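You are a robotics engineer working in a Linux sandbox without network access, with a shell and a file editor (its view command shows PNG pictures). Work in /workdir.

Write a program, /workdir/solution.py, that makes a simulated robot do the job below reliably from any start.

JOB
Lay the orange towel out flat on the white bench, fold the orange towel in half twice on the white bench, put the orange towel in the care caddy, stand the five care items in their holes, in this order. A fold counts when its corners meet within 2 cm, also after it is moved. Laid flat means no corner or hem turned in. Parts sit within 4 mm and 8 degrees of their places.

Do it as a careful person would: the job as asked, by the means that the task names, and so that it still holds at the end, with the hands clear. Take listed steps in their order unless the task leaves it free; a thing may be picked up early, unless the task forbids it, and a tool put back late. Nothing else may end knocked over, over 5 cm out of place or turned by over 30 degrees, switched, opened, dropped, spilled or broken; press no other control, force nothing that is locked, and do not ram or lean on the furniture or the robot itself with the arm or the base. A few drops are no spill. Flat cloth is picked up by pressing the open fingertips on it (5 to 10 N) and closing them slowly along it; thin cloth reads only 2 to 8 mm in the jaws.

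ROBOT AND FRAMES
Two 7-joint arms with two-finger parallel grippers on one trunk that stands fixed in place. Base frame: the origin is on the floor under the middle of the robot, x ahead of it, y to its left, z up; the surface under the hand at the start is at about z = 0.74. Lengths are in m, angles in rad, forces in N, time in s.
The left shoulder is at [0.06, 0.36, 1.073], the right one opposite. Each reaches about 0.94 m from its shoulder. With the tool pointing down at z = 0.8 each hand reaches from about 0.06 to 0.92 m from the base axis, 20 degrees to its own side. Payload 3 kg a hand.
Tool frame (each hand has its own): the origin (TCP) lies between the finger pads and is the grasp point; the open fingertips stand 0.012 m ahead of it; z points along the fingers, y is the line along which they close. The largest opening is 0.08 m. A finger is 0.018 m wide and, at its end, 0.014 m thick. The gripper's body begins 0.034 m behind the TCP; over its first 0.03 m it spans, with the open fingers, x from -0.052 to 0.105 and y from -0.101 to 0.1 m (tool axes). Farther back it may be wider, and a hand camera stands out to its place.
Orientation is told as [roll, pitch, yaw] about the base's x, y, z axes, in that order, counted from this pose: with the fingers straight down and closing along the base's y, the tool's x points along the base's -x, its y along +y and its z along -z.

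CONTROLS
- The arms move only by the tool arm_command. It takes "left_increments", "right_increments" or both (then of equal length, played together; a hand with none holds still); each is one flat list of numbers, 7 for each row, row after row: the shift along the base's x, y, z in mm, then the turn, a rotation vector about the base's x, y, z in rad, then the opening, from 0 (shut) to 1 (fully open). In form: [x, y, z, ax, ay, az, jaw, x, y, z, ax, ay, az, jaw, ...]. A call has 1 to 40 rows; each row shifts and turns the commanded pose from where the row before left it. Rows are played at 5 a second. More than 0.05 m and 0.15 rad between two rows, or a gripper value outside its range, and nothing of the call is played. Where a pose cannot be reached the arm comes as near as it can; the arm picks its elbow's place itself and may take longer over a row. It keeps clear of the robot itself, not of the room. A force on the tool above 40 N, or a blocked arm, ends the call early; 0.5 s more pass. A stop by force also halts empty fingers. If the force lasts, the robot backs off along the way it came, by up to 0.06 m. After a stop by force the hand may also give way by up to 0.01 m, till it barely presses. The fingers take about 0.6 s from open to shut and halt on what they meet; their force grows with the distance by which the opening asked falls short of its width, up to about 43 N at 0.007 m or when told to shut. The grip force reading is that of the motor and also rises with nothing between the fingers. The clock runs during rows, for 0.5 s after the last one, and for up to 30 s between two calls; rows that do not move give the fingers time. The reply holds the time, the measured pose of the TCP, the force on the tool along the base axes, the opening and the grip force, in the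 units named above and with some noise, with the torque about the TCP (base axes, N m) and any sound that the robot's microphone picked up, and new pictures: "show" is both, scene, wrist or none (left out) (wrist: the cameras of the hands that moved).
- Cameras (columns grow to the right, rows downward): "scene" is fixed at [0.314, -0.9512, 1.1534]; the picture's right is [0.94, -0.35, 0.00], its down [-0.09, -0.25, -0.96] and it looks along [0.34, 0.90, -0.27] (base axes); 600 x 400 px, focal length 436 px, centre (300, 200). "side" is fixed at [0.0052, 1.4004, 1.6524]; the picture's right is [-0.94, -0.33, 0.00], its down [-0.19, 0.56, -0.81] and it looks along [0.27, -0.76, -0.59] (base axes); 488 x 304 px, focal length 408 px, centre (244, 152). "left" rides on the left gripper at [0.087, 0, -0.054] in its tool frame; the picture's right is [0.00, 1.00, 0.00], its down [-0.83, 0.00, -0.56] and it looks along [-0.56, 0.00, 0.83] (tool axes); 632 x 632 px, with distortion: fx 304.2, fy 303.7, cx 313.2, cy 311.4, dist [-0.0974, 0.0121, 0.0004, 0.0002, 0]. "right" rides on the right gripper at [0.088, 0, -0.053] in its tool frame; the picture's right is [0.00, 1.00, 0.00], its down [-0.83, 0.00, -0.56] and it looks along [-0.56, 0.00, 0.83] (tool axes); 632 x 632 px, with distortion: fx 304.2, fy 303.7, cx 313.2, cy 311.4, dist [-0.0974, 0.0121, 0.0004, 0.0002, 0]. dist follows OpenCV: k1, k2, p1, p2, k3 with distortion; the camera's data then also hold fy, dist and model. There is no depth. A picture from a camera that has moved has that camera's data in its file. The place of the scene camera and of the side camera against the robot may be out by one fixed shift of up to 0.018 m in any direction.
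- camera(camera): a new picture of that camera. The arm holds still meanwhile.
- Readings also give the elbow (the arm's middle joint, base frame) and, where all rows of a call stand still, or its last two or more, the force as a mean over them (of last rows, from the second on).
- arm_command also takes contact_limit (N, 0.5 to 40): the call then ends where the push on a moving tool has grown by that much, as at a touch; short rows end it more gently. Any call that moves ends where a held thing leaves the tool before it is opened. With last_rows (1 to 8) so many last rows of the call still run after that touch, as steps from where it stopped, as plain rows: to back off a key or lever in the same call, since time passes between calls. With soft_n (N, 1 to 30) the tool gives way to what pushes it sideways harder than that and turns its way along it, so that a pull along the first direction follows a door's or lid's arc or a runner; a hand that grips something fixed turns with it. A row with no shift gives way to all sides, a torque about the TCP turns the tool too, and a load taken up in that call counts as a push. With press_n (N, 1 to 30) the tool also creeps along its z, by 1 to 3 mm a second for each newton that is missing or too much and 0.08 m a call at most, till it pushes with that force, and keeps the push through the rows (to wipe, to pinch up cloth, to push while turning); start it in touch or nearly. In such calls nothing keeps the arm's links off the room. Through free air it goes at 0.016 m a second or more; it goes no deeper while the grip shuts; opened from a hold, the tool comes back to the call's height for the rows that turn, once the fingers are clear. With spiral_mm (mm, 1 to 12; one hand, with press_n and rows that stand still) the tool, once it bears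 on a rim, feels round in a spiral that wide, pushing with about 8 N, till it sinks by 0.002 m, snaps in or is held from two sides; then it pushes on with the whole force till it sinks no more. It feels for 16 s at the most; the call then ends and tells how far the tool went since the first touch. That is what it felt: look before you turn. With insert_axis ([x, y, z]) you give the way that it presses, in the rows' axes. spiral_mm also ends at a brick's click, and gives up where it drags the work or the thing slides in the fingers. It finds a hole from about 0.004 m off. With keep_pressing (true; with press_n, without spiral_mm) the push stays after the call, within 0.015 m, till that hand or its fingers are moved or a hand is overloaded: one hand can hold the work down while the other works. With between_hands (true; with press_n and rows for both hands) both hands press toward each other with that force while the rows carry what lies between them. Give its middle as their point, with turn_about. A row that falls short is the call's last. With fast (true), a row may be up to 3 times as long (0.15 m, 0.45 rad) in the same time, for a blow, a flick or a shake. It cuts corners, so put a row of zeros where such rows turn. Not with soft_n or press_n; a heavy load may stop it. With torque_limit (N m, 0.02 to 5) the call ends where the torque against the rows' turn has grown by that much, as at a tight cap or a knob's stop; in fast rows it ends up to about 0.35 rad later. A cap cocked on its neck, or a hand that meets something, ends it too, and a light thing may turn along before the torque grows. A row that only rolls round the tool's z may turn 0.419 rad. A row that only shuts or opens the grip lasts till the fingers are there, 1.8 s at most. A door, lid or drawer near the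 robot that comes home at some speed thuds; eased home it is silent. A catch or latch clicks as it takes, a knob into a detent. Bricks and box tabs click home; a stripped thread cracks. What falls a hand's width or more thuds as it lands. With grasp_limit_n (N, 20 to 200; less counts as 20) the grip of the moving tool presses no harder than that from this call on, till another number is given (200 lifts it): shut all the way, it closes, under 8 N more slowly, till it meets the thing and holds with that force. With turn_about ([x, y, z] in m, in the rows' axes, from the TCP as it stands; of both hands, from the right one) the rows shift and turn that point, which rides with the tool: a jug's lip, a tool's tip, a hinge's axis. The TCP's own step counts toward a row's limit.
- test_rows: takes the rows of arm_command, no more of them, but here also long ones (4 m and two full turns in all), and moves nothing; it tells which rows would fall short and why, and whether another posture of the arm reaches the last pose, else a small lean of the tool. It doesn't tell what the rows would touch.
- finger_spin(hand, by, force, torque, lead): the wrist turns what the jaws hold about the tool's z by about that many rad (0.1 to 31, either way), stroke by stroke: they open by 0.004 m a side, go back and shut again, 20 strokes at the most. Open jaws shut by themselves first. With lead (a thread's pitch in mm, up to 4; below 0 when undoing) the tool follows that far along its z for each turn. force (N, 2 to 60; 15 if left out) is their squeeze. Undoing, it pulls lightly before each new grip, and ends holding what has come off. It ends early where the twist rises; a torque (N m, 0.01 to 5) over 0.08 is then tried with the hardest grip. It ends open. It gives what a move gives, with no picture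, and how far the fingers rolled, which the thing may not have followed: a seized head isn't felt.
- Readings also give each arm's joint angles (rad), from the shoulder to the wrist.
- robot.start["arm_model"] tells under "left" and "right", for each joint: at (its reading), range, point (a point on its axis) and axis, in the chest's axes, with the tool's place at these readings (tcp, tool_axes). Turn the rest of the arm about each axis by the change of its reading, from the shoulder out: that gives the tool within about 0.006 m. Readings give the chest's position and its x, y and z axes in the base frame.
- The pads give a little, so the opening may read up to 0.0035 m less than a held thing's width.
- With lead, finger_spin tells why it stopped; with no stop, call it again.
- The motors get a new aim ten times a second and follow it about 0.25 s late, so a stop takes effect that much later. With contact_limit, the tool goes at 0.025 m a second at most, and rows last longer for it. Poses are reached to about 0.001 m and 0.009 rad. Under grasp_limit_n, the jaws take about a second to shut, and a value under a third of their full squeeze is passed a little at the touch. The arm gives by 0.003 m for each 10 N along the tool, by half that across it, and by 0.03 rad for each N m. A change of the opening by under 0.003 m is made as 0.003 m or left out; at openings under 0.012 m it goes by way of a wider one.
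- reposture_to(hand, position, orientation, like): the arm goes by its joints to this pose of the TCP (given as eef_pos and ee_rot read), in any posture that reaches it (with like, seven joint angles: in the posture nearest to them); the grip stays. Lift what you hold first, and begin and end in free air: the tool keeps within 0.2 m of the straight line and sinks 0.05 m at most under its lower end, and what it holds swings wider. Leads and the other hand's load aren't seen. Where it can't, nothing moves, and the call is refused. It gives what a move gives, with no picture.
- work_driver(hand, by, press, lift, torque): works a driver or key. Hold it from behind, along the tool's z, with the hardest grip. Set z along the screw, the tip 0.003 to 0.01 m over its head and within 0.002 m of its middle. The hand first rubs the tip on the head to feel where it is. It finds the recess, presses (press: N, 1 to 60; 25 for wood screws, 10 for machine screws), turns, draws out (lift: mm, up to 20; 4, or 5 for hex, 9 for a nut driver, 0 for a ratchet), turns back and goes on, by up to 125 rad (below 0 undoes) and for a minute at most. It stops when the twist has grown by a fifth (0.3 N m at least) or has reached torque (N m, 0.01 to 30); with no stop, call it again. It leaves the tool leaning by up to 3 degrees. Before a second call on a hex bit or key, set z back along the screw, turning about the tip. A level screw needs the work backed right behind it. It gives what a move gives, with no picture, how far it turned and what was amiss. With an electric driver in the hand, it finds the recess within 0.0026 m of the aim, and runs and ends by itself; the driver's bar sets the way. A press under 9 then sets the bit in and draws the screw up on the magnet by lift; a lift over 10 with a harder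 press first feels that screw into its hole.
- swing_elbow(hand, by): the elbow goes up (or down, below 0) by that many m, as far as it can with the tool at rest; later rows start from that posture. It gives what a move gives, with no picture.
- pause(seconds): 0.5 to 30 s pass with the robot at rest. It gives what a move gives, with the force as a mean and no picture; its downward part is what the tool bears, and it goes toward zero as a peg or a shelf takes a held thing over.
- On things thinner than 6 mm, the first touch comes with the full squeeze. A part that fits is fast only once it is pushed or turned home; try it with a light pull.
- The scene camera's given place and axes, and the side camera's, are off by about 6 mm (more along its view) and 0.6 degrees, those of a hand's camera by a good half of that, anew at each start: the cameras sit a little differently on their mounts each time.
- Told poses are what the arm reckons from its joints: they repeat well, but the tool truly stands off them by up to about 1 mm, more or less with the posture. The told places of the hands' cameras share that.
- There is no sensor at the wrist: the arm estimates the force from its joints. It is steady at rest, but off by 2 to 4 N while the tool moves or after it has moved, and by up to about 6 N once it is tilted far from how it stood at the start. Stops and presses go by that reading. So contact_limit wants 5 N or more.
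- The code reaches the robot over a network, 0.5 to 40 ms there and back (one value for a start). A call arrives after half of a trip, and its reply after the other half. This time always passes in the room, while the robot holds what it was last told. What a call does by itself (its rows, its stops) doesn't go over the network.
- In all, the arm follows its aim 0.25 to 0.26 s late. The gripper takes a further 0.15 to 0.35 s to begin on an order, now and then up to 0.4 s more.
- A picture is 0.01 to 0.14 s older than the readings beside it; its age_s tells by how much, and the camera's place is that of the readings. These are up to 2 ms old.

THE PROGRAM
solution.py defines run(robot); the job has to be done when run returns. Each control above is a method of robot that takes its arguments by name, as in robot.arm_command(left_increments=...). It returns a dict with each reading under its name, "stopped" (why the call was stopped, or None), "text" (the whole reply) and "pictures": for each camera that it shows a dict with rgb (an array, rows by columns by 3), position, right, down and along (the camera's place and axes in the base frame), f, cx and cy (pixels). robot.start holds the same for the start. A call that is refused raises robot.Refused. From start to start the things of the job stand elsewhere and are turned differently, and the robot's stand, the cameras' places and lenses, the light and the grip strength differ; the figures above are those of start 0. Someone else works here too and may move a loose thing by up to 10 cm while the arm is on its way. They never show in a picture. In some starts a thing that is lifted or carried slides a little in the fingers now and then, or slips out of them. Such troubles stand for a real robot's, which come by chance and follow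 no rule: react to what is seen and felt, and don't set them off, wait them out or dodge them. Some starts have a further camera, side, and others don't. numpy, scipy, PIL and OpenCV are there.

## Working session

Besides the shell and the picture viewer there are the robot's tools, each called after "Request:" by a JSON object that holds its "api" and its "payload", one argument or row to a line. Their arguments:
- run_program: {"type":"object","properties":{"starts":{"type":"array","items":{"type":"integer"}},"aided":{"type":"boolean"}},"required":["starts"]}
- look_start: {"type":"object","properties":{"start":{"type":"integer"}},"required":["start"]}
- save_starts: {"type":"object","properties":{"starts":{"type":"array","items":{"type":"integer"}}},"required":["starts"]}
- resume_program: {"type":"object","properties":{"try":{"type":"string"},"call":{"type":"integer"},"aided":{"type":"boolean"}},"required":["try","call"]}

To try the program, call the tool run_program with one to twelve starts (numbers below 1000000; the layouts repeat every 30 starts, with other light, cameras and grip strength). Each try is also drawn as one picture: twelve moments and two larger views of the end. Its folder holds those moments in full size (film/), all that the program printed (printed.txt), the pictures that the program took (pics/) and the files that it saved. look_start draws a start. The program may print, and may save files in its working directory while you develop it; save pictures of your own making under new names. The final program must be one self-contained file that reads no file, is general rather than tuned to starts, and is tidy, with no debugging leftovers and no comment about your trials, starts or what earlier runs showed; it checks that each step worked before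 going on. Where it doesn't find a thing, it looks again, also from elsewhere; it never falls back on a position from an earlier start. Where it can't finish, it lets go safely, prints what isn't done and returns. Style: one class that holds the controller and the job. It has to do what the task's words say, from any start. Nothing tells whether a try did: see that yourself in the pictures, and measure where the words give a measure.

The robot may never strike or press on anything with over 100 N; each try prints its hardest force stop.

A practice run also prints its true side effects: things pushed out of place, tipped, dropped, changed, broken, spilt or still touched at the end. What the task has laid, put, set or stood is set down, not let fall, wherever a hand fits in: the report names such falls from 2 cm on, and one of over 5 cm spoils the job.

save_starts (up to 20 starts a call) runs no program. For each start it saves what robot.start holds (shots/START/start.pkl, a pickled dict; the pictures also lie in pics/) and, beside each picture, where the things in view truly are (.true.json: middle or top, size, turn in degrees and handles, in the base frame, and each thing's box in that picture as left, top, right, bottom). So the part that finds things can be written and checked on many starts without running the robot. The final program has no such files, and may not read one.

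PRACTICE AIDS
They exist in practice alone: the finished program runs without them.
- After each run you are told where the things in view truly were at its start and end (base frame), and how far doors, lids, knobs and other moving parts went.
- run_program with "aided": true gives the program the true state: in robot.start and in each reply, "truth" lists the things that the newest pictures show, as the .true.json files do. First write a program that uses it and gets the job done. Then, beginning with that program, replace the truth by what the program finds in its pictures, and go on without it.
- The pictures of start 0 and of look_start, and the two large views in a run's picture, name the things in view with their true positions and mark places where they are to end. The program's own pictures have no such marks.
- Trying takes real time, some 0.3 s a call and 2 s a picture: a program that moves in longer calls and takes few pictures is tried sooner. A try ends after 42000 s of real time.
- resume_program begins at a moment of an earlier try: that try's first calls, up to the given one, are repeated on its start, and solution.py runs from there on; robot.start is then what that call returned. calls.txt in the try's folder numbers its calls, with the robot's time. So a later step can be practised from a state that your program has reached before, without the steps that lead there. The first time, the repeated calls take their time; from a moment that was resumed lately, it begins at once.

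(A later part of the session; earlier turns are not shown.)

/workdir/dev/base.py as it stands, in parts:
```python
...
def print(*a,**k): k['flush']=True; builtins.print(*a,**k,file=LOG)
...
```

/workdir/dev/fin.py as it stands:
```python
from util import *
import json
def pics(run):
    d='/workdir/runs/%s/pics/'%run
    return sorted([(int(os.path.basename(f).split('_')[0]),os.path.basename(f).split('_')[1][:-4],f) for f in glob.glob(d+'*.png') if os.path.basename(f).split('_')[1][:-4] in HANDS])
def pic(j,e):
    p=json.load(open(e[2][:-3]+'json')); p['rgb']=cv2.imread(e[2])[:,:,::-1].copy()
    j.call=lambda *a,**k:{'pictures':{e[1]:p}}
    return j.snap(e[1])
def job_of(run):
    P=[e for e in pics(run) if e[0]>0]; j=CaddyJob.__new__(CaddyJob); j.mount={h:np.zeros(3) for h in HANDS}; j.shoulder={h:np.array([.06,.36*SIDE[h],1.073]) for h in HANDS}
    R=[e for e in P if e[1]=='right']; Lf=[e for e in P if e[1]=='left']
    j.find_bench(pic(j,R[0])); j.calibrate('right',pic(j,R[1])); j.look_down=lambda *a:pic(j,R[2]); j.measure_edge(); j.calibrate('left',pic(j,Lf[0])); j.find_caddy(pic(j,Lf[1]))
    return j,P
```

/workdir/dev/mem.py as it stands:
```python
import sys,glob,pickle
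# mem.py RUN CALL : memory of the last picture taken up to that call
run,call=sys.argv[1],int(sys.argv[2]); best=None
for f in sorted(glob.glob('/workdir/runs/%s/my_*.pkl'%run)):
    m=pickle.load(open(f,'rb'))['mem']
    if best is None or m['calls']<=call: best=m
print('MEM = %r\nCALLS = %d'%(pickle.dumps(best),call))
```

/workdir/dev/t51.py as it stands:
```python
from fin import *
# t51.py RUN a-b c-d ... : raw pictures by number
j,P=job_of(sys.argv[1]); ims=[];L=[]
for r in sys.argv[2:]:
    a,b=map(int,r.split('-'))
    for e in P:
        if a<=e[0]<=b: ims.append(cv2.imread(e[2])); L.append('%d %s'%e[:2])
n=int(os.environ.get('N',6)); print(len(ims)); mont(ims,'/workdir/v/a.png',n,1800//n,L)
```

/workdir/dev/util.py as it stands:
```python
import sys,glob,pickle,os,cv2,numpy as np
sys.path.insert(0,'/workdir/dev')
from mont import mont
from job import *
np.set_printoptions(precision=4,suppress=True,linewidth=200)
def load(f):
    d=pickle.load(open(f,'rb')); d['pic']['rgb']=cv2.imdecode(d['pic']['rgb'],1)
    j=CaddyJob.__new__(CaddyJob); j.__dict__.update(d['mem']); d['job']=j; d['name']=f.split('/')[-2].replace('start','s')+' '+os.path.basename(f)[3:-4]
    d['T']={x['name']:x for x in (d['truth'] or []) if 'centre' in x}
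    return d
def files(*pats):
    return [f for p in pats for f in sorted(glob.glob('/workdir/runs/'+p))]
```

View /workdir/v/a.png

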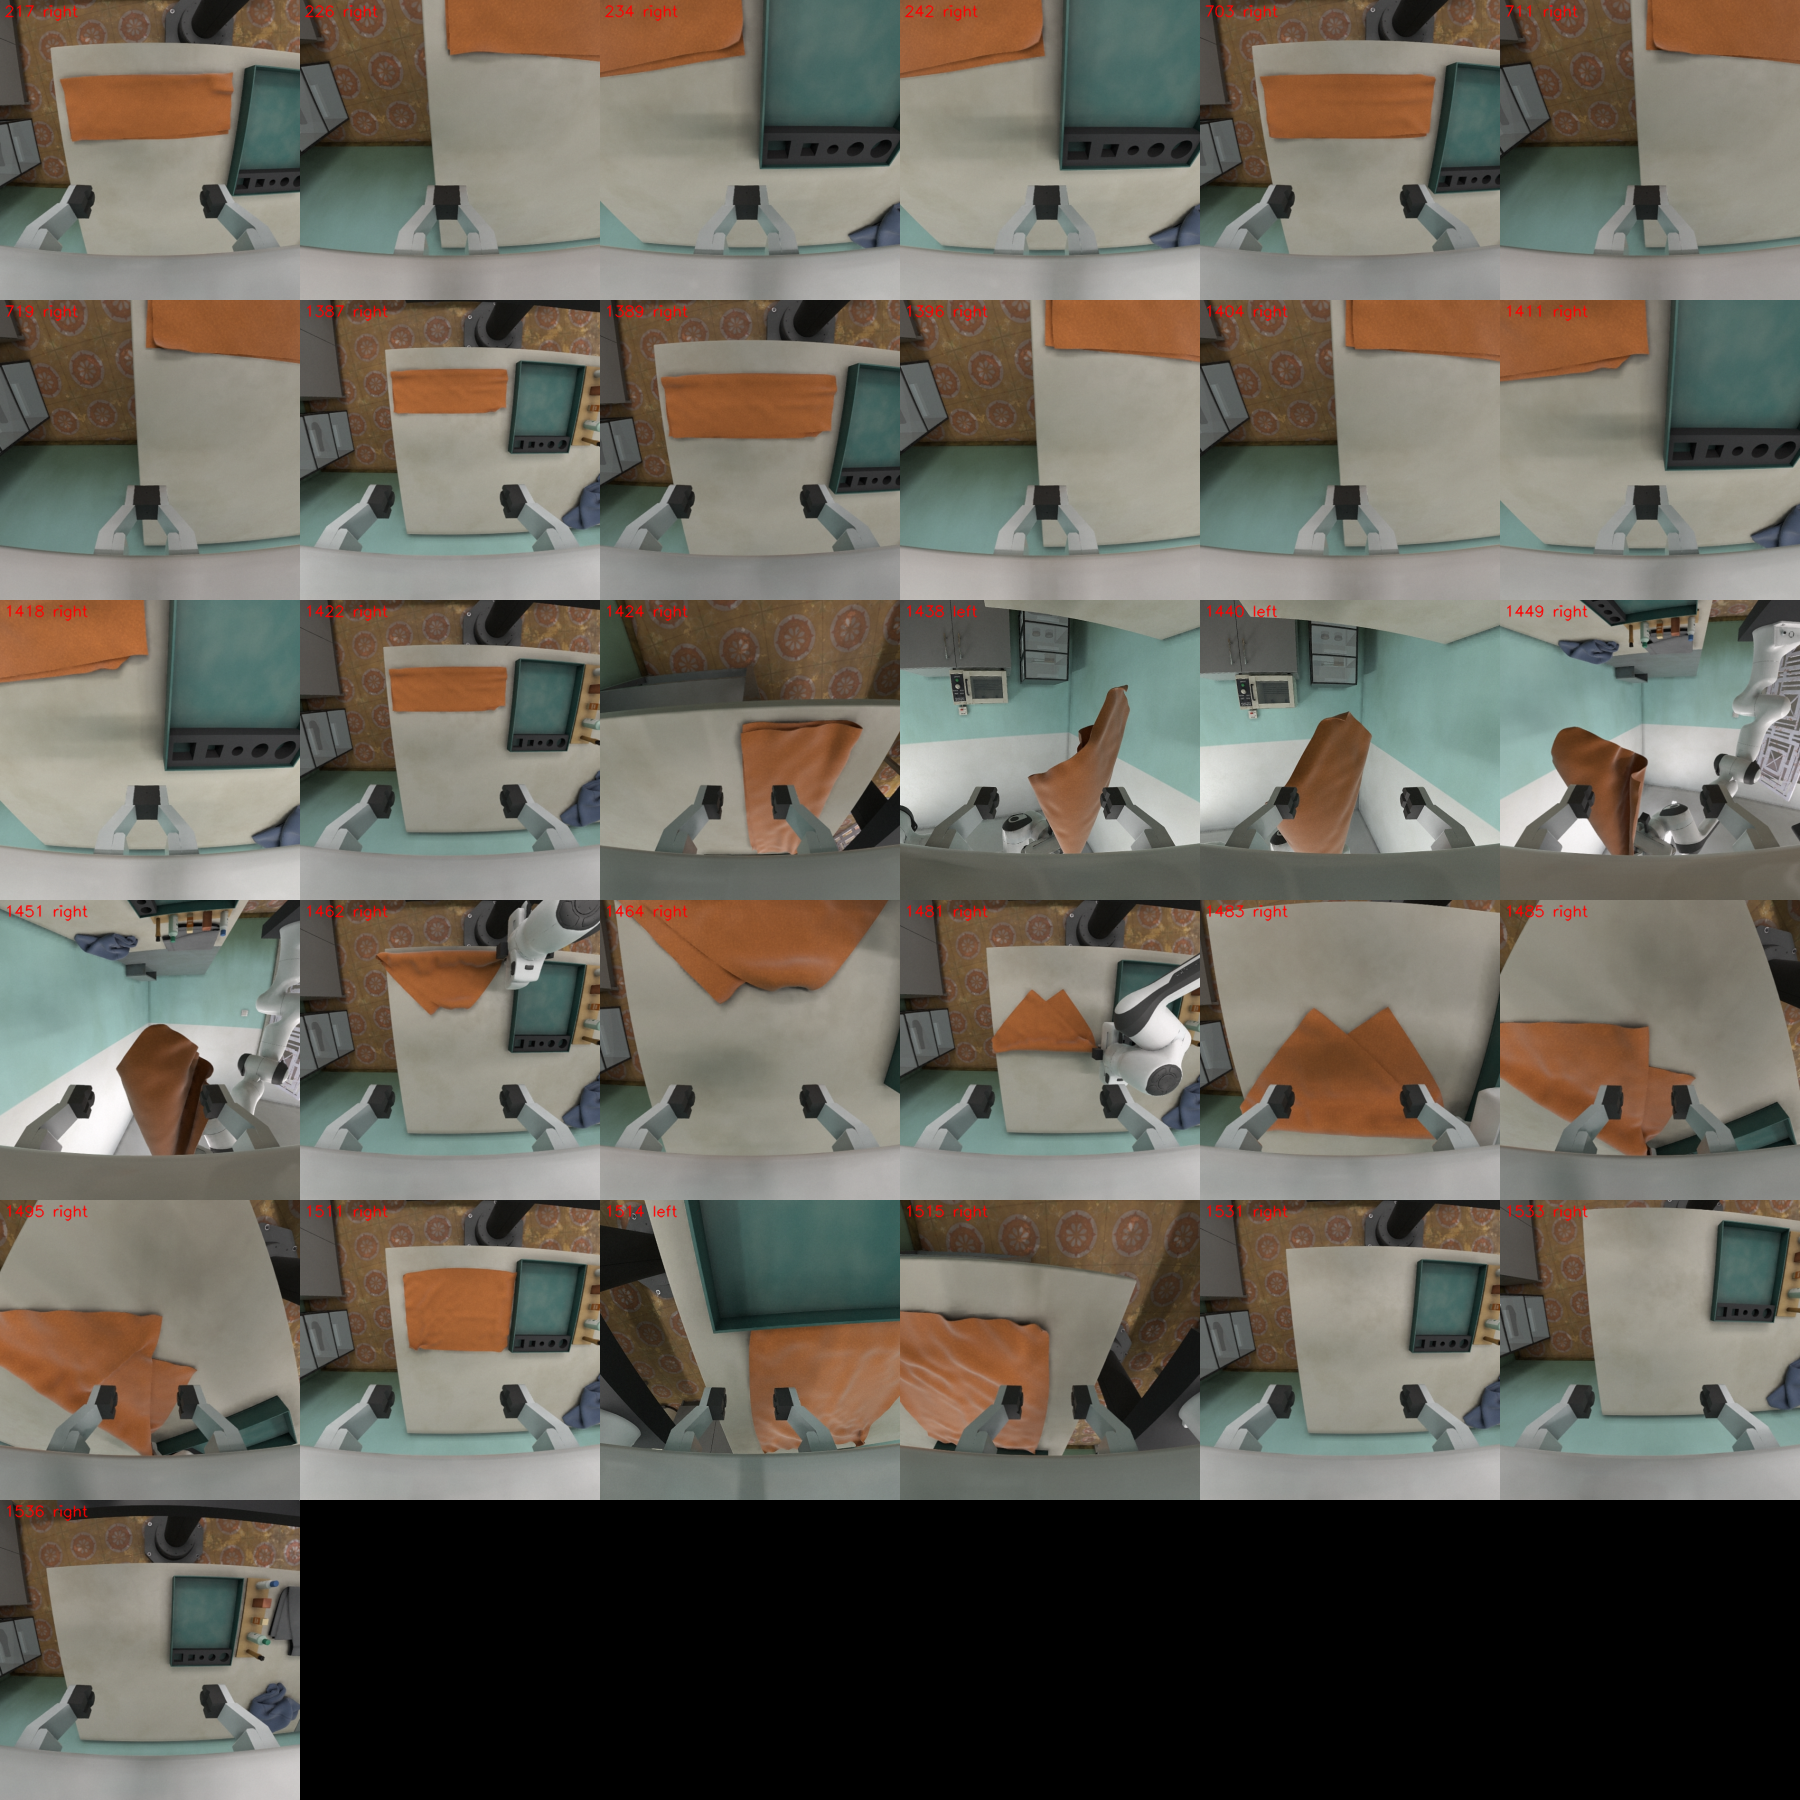

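```bash
cd /workdir/dev; cat > t52.py <<'EOF'
import sys
L=[l.split() for l in open('/workdir/runs/%s/calls.txt'%sys.argv[1])]
a,b=int(sys.argv[2]),int(sys.argv[3]); out=''
for i in range(a-1,min(b,len(L))):
    d=float(L[i][1])-float(L[i-1][1]); k=L[i][3]
    out+= '\n[%s cam]'%L[i][0] if k=='camera' else ' %s%.1f'%('' if k=='arm_command' else 'R',d)
print(out)
EOF
python3 t52.py 080_start620 1130 1270 | grep -v '^\[[0-9]* cam\]$' | cut -c1-150; python3 t52.py 080_start620 1418 1463
```

```text
[1130 cam] 1.7 2.1 1.3 1.3 1.8 5.7 1.0 1.2 1.9 6.8 2.9 5.5 1.5 1.4 4.4 3.7
[1147 cam] 2.6
[1149 cam] 3.5 2.1 1.3 1.3 1.3 3.1 1.1 3.3
[1158 cam] 3.5 2.1 1.3 2.9 1.1 3.3
[1165 cam] 3.3 2.1 1.3 1.4 2.6 1.0 4.2
[1173 cam] 3.3 2.1 1.3 7.5 1.9 5.1
[1180 cam] 4.1 3.7
[1184 cam] 1.8 2.0 1.4 1.6 5.7 1.1 1.1 1.7 6.5 3.7 5.5 1.5 1.1 3.5 3.7
[1200 cam] 2.7
[1202 cam] 3.5 2.1 1.3 1.3 1.3 2.7 1.1 3.5
[1211 cam] 3.5 2.1 1.3 1.3 1.3 3.1 1.1 3.4
[1220 cam] 3.3 2.1 1.3 1.3 2.7 1.3 3.3
[1228 cam] 3.3 2.1 1.3 1.3 7.4 1.1 4.9
[1236 cam] 3.4 3.7
[1240 cam] 1.7 2.1 1.3 1.3 1.4 1.1 1.1 1.9 1.6 7.3 2.9 5.6 1.3 1.3 4.2 3.7
[1257 cam] 2.7
[1259 cam] 3.6 2.1 1.3 1.3 1.3 2.5 1.1 2.9
[1268 cam] 3.5 2.1
 1.1
[1419 cam] 1.7 2.1 1.3 1.9 1.3 1.1 1.1 2.3 7.2 2.9 6.3 1.3 1.1 4.2 4.5
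[1435 cam] 4.1 3.9
[1438 cam]
[1439 cam] 1.7 2.1 1.4 1.7 5.7 1.1 1.1 1.7 7.1 2.2 6.3 1.7 1.1 3.3 3.7
[1455 cam] 1.5
[1457 cam] 1.8 R1.9
[1460 cam] 2.5 R0.8 2.1
```

View /workdir/runs/080_start618/film.png

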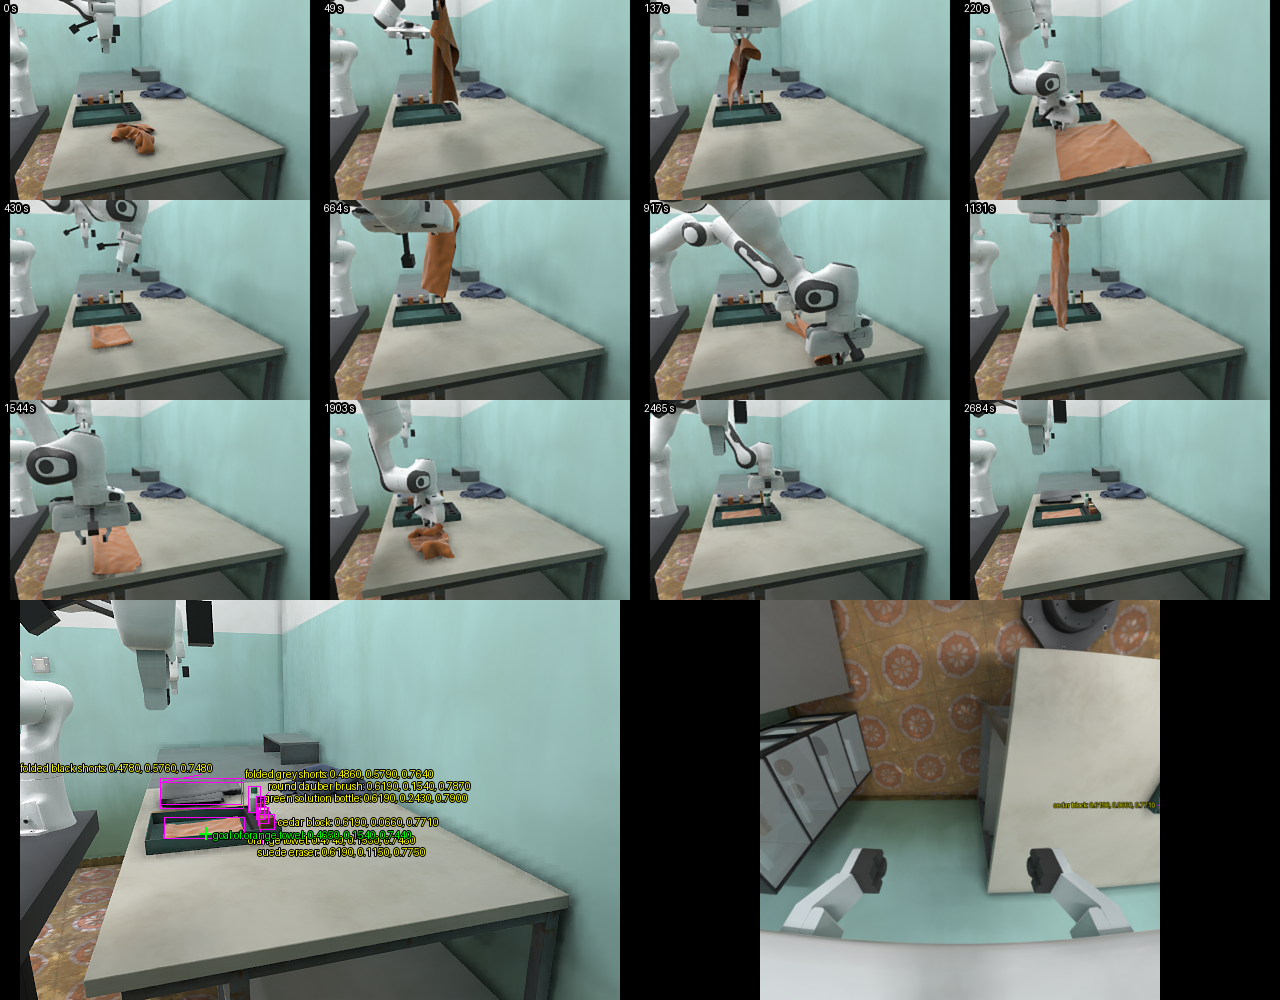

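```bash
cd /workdir/dev; grep -h '^END' ../runs/077_start56[3-7]/log.txt | grep -o 'near_x.*' | cut -c1-60; python3 t52.py 080_start618 1100 1233 | tr '\n' ' ' | cut -c1-1800; echo; python3 - <<'EOF'
from fin import *
P=pics('080_start618'); print([(e[0],e[1][0]) for e in P[-62:]])
EOF
```

```text
near_x: 0.2910, right_y: -0.4560, caddy: {middle: [0.497 0.1
near_x: 0.2360, right_y: -0.5060, caddy: {middle: [0.444 0.0
near_x: 0.2430, right_y: -0.4070, caddy: {middle: [0.446 0.1
near_x: 0.2370, right_y: -0.4070, caddy: {middle: [0.446 0.1
near_x: 0.2310, right_y: -0.5080, caddy: {middle: [0.445 0.0
 2.9 1.3 3.8 2.5 1.8 1.9 3.3 [1107 cam] 1.7 [1109 cam] 1.1 [1111 cam] 3.1 7.1 [1114 cam] 3.8 2.1 1.5 1.2 1.4 1.2 1.5 4.3 R2.6 2.7 [1125 cam] 1.5 [1127 cam] 1.1 [1129 cam] 3.5 [1131 cam] 2.7 [1133 cam] 3.7 [1135 cam] 3.2 [1137 cam] 4.1 [1139 cam] 4.0 [1141 cam] 2.0 2.2 1.3 1.1 4.2 [1147 cam] 1.2 1.4 3.8 2.5 1.7 2.0 4.3 [1155 cam] 1.5 [1157 cam] 1.1 [1159 cam] 2.8 [1161 cam] 1.9 [1163 cam] 3.0 [1165 cam] 3.2 [1167 cam] 3.4 [1169 cam] 4.0 [1171 cam] 2.1 2.1 1.3 1.3 3.1 [1177 cam] 2.2 1.3 3.6 2.6 1.7 1.7 3.6 [1185 cam] 1.5 [1187 cam] 1.1 R1.9 [1190 cam] 2.7 [1192 cam] 2.7 [1194 cam] 3.8 [1196 cam] 3.5 [1198 cam] 3.4 [1200 cam] 4.0 [1202 cam] 1.7 2.1 1.4 1.2 2.5 [1208 cam] 1.7 1.3 3.5 2.6 1.5 1.9 3.6 [1216 cam] 1.5 [1218 cam] 1.1 [1220 cam] 2.7 [1222 cam] 2.7 [1224 cam] 3.8 [1226 cam] 3.2 [1228 cam] 3.4 [1230 cam] 5.2 R1.3 

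[(1083, 'r'), (1085, 'r'), (1093, 'r'), (1095, 'r'), (1103, 'r'), (1110, 'r'), (1112, 'r'), (1120, 'r'), (1122, 'l'), (1126, 'r'), (1135, 'r'), (1137, 'r'), (1152, 'r'), (1154, 'r'), (1156, 'r'), (1159, 'l'), (1161, 'l'), (1164, 'l'), (1166, 'l'), (1172, 'l'), (1181, 'l'), (1183, 'l'), (1185, 'l'), (1188, 'r'), (1199, 'l'), (1201, 'l'), (1203, 'l'), (1205, 'l'), (1207, 'l'), (1209, 'l'), (1211, 'l'), (1213, 'l'), (1215, 'l'), (1221, 'l'), (1229, 'l'), (1231, 'l'), (1233, 'l'), (1235, 'l'), (1237, 'l'), (1239, 'l'), (1241, 'l'), (1243, 'l'), (1245, 'l'), (1251, 'l'), (1260, 'l'), (1262, 'l'), (1265, 'l'), (1267, 'l'), (1269, 'l'), (1271, 'l'), (1273, 'l'), (1275, 'l'), (1277, 'l'), (1283, 'l'), (1291, 'l'), (1293, 'l'), (1295, 'l'), (1297, 'l'), (1299, 'l'), (1301, 'l'), (1303, 'l'), (1305, 'l')]
```

```bash
cd /workdir/dev; N=4 python3 t51.py 080_start618 1159-1205
```

```text
13
```

View /workdir/v/a.png

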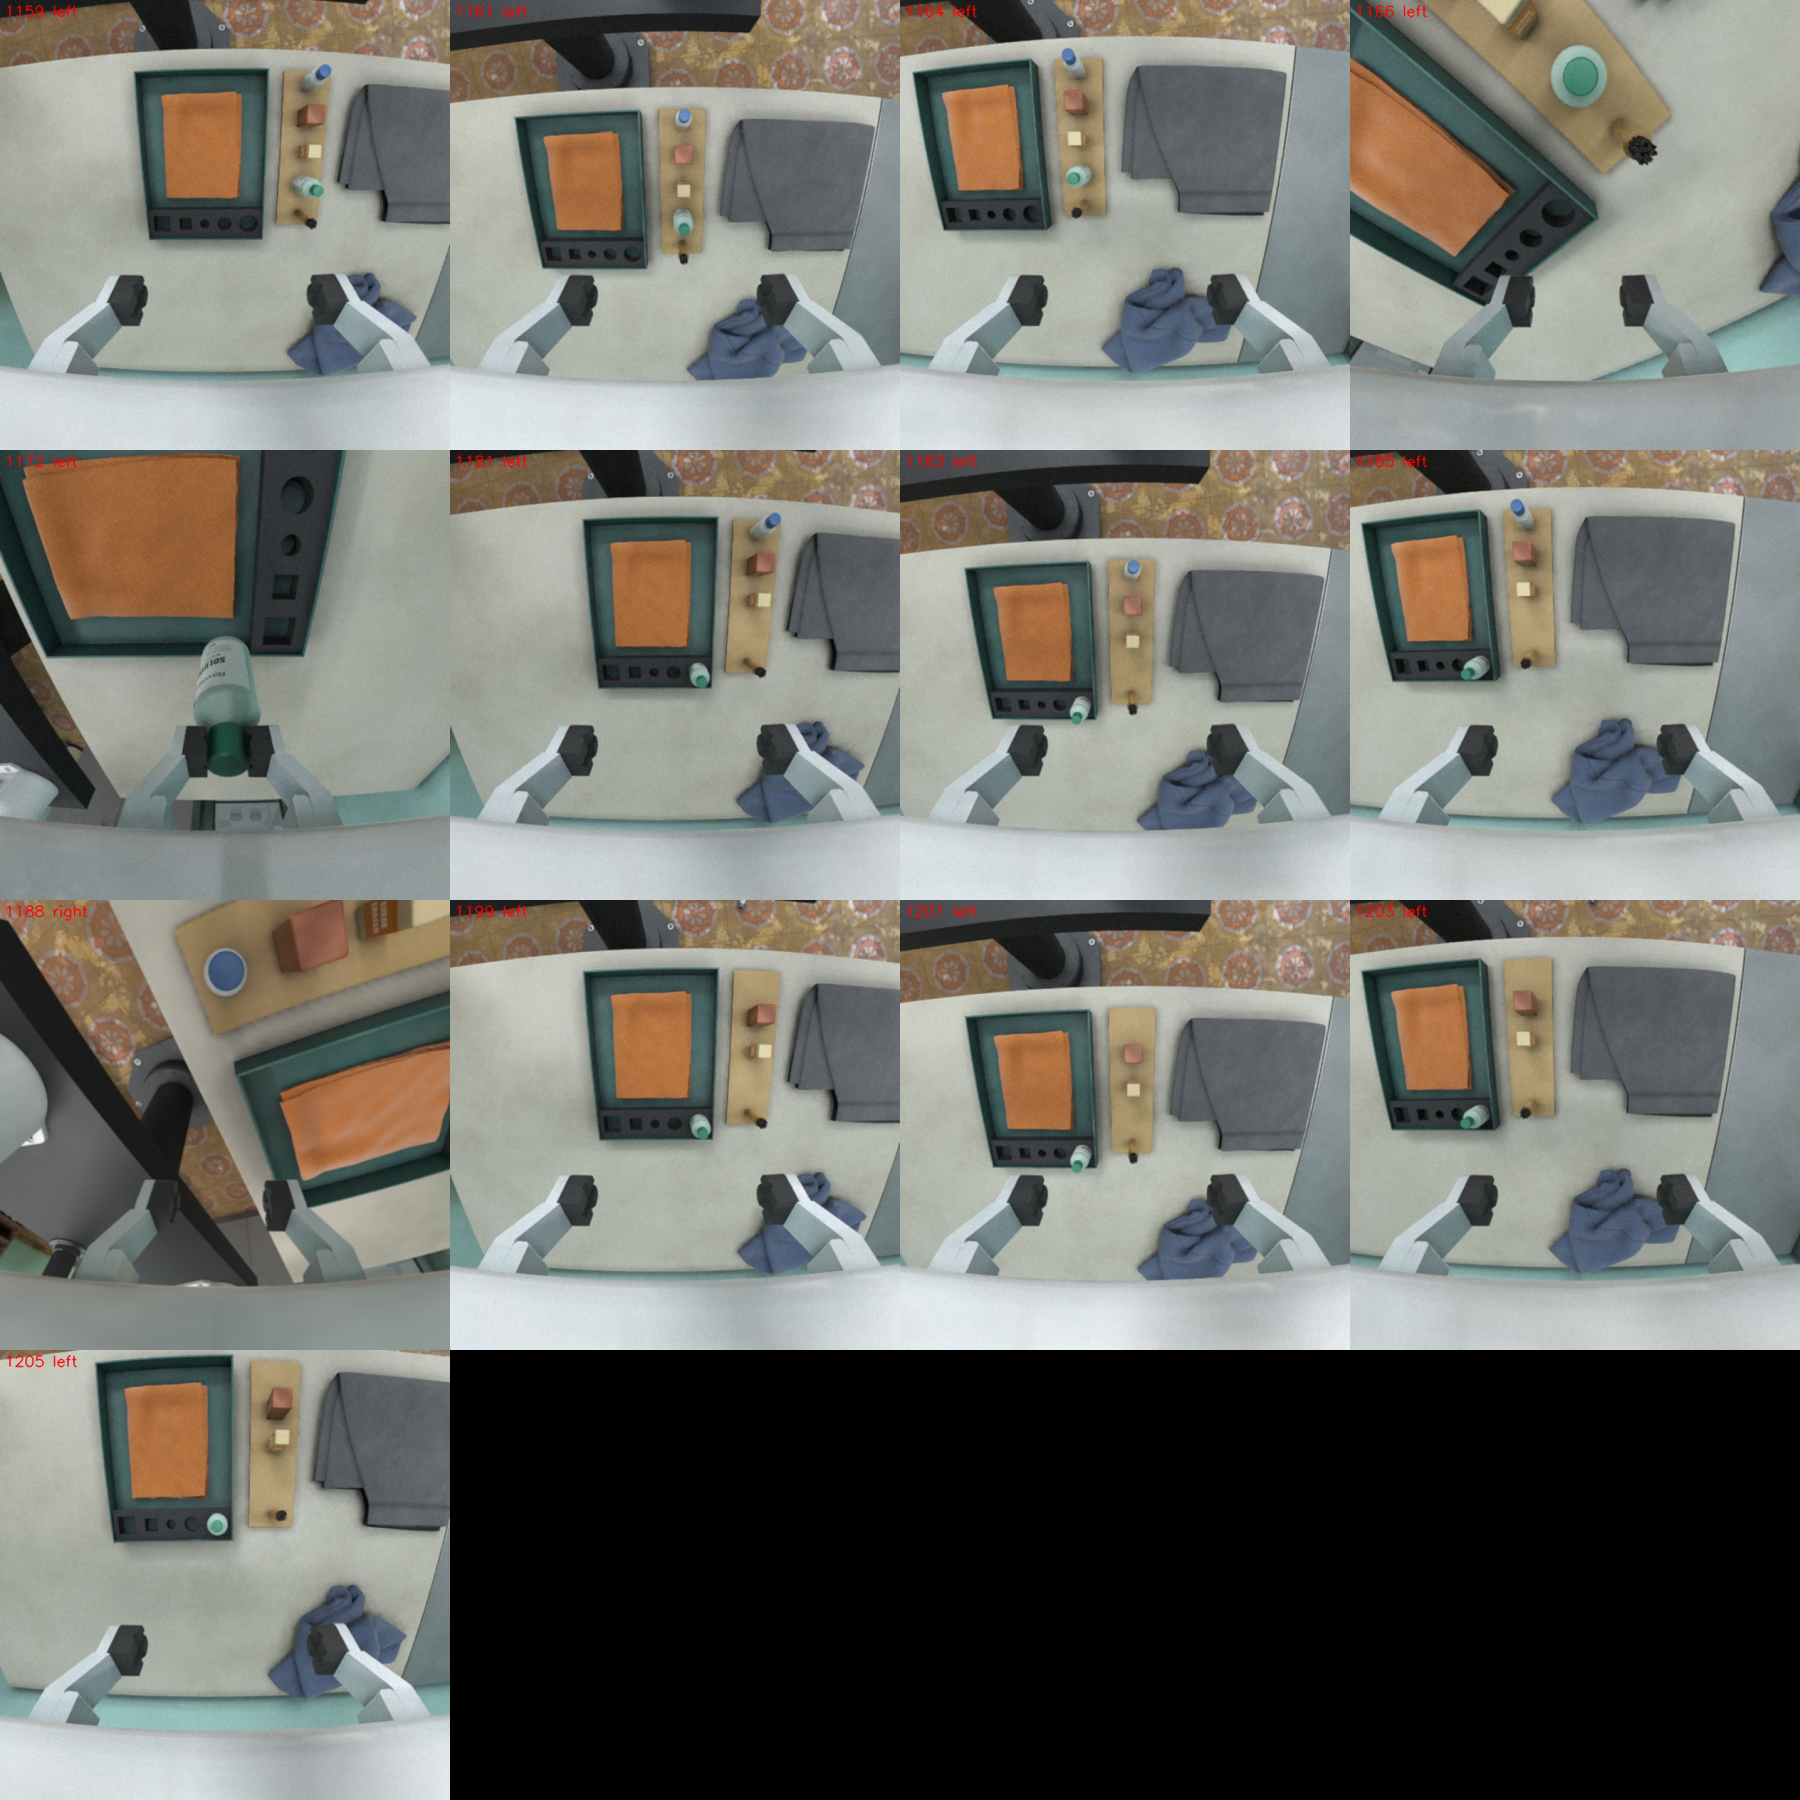

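```bash
cd /workdir/dev; cat > t53.py <<'EOF'
import sys,glob,re,numpy as np,pickle
n=0
for f in [f for a in sys.argv[1:] for f in sorted(glob.glob('/workdir/runs/%s*/log.txt'%a))]:
    L=open(f).read().split('\n'); item=None; ev=[]
    for i,l in enumerate(L):
        if l.startswith('> stand '): item=l.split()[2]
        if l.startswith('< stand '): item=None
        if item and ('held thing left' in l or l.startswith('DROP')):
            k=next((int(x.split()[1]) for x in L[i:] if x.startswith('   PIC') and 'find_items' in x),None); where=None
            for kk in range(k,k+3) if k else ():
                g=glob.glob(f[:-7]+'my_%03d_*.pkl'%kk)
                if g:
                    T={x['name']:x for x in (pickle.load(open(g[0],'rb'))['truth'] or []) if 'centre' in x}
                    t=[v for q,v in T.items() if q.startswith(item)]
                    if t and 'care caddy' in T: where=np.rint(1000*(np.array(t[0]['centre'])-[*T['care caddy']['centre'][:2],0.74])).astype(int).tolist()
            ev.append('%s%s%s'%(item[:4],'*' if l.startswith('DROP') else '',where))
    n+=any(l.startswith('> stand ') for l in L)
    if ev: print(f.split('/')[-2].replace('_start',' '),' '.join(ev).replace(', ',','))
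print(n)
EOF
python3 t53.py 04 05 06 07
```

```text
062 450 gree[49,196,54] gree[50,196,54]
062 456 ceda[-47,-228,16]
064 481 mini[7,45,22]
064 483 gree*[-20,12,25]
064 486 mini*[34,-59,21]
064 493 gree*[-4,89,22]
064 494 ceda*[-75,163,24] sued*[-44,140,39]
064 496 mini[126,40,44]
064 498 gree[46,194,54] greeNone
064 500 gree*[77,-104,50] mini*[-7,-88,18]
069 510 sued*[-7,166,39] roun*[41,105,14]
069 511 ceda*[-107,163,24] roun*[27,105,14]
069 512 gree*[49,130,50] ceda*[-49,206,24]
069 513 gree*[49,130,50] sued*[-13,-53,19]
069 516 ceda*[-76,1,24]
069 520 gree*[-17,23,25] roun*[40,132,10]
069 523 mini[-159,197,48] ceda*[-25,167,24] sued*[-16,-24,19] sued[51,-22,21] sued[-60,-230,11] ceda[-44,73,24]
069 526 gree*[-17,20,25] mini*[-25,-54,21] mini[46,-345,13]
069 528 gree*[88,0,53] ceda*[-30,16,24]
069 530 ceda*[13,-61,23] ceda[84,-391,16] ceda[245,-266,16] ceda[-67,-234,16] sued*[-6,156,39]
069 531 mini*[-178,127,13] roun*[55,159,17]
077 576 gree[46,194,54]
44
```

```bash
cd /workdir/dev; wc -l p*.py; cat build.sh; cat sub.py
```

```text
  111 p0_head.py
  284 p1_motion.py
  497 p2_towel.py
  239 p3_fold.py
  372 p5_items.py
   33 p9_tail.py
   11 pin.py
 1547 total
#!/bin/bash
# build.sh [experiment.py|-] [RUN CALL]  |  build.sh final
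cd /workdir/dev
cat p[0-9]_*.py > job.py
if [ "$1" = final ]; then cp job.py ../solution.py; else
  cat job.py hooks.py > ../solution.py
  if [ -n "$1" -a "$1" != - ]; then cat $1 >> ../solution.py; fi
  if [ -n "$2" ]; then python3 mem.py $2 $3 >> ../solution.py; fi
fi
python3 -m py_compile ../solution.py && echo built; date
def sub(path, pairs):
    s=open(path).read()
    for a,b in pairs:
        if isinstance(a,tuple):
            i=s.index(a[0]); j=s.index(a[1],i); s=s[:i]+b+s[j:]
        else:
            assert s.count(a)==1,(a,s.count(a)); s=s.replace(a,b)
    open(path,'w').write(s)
```

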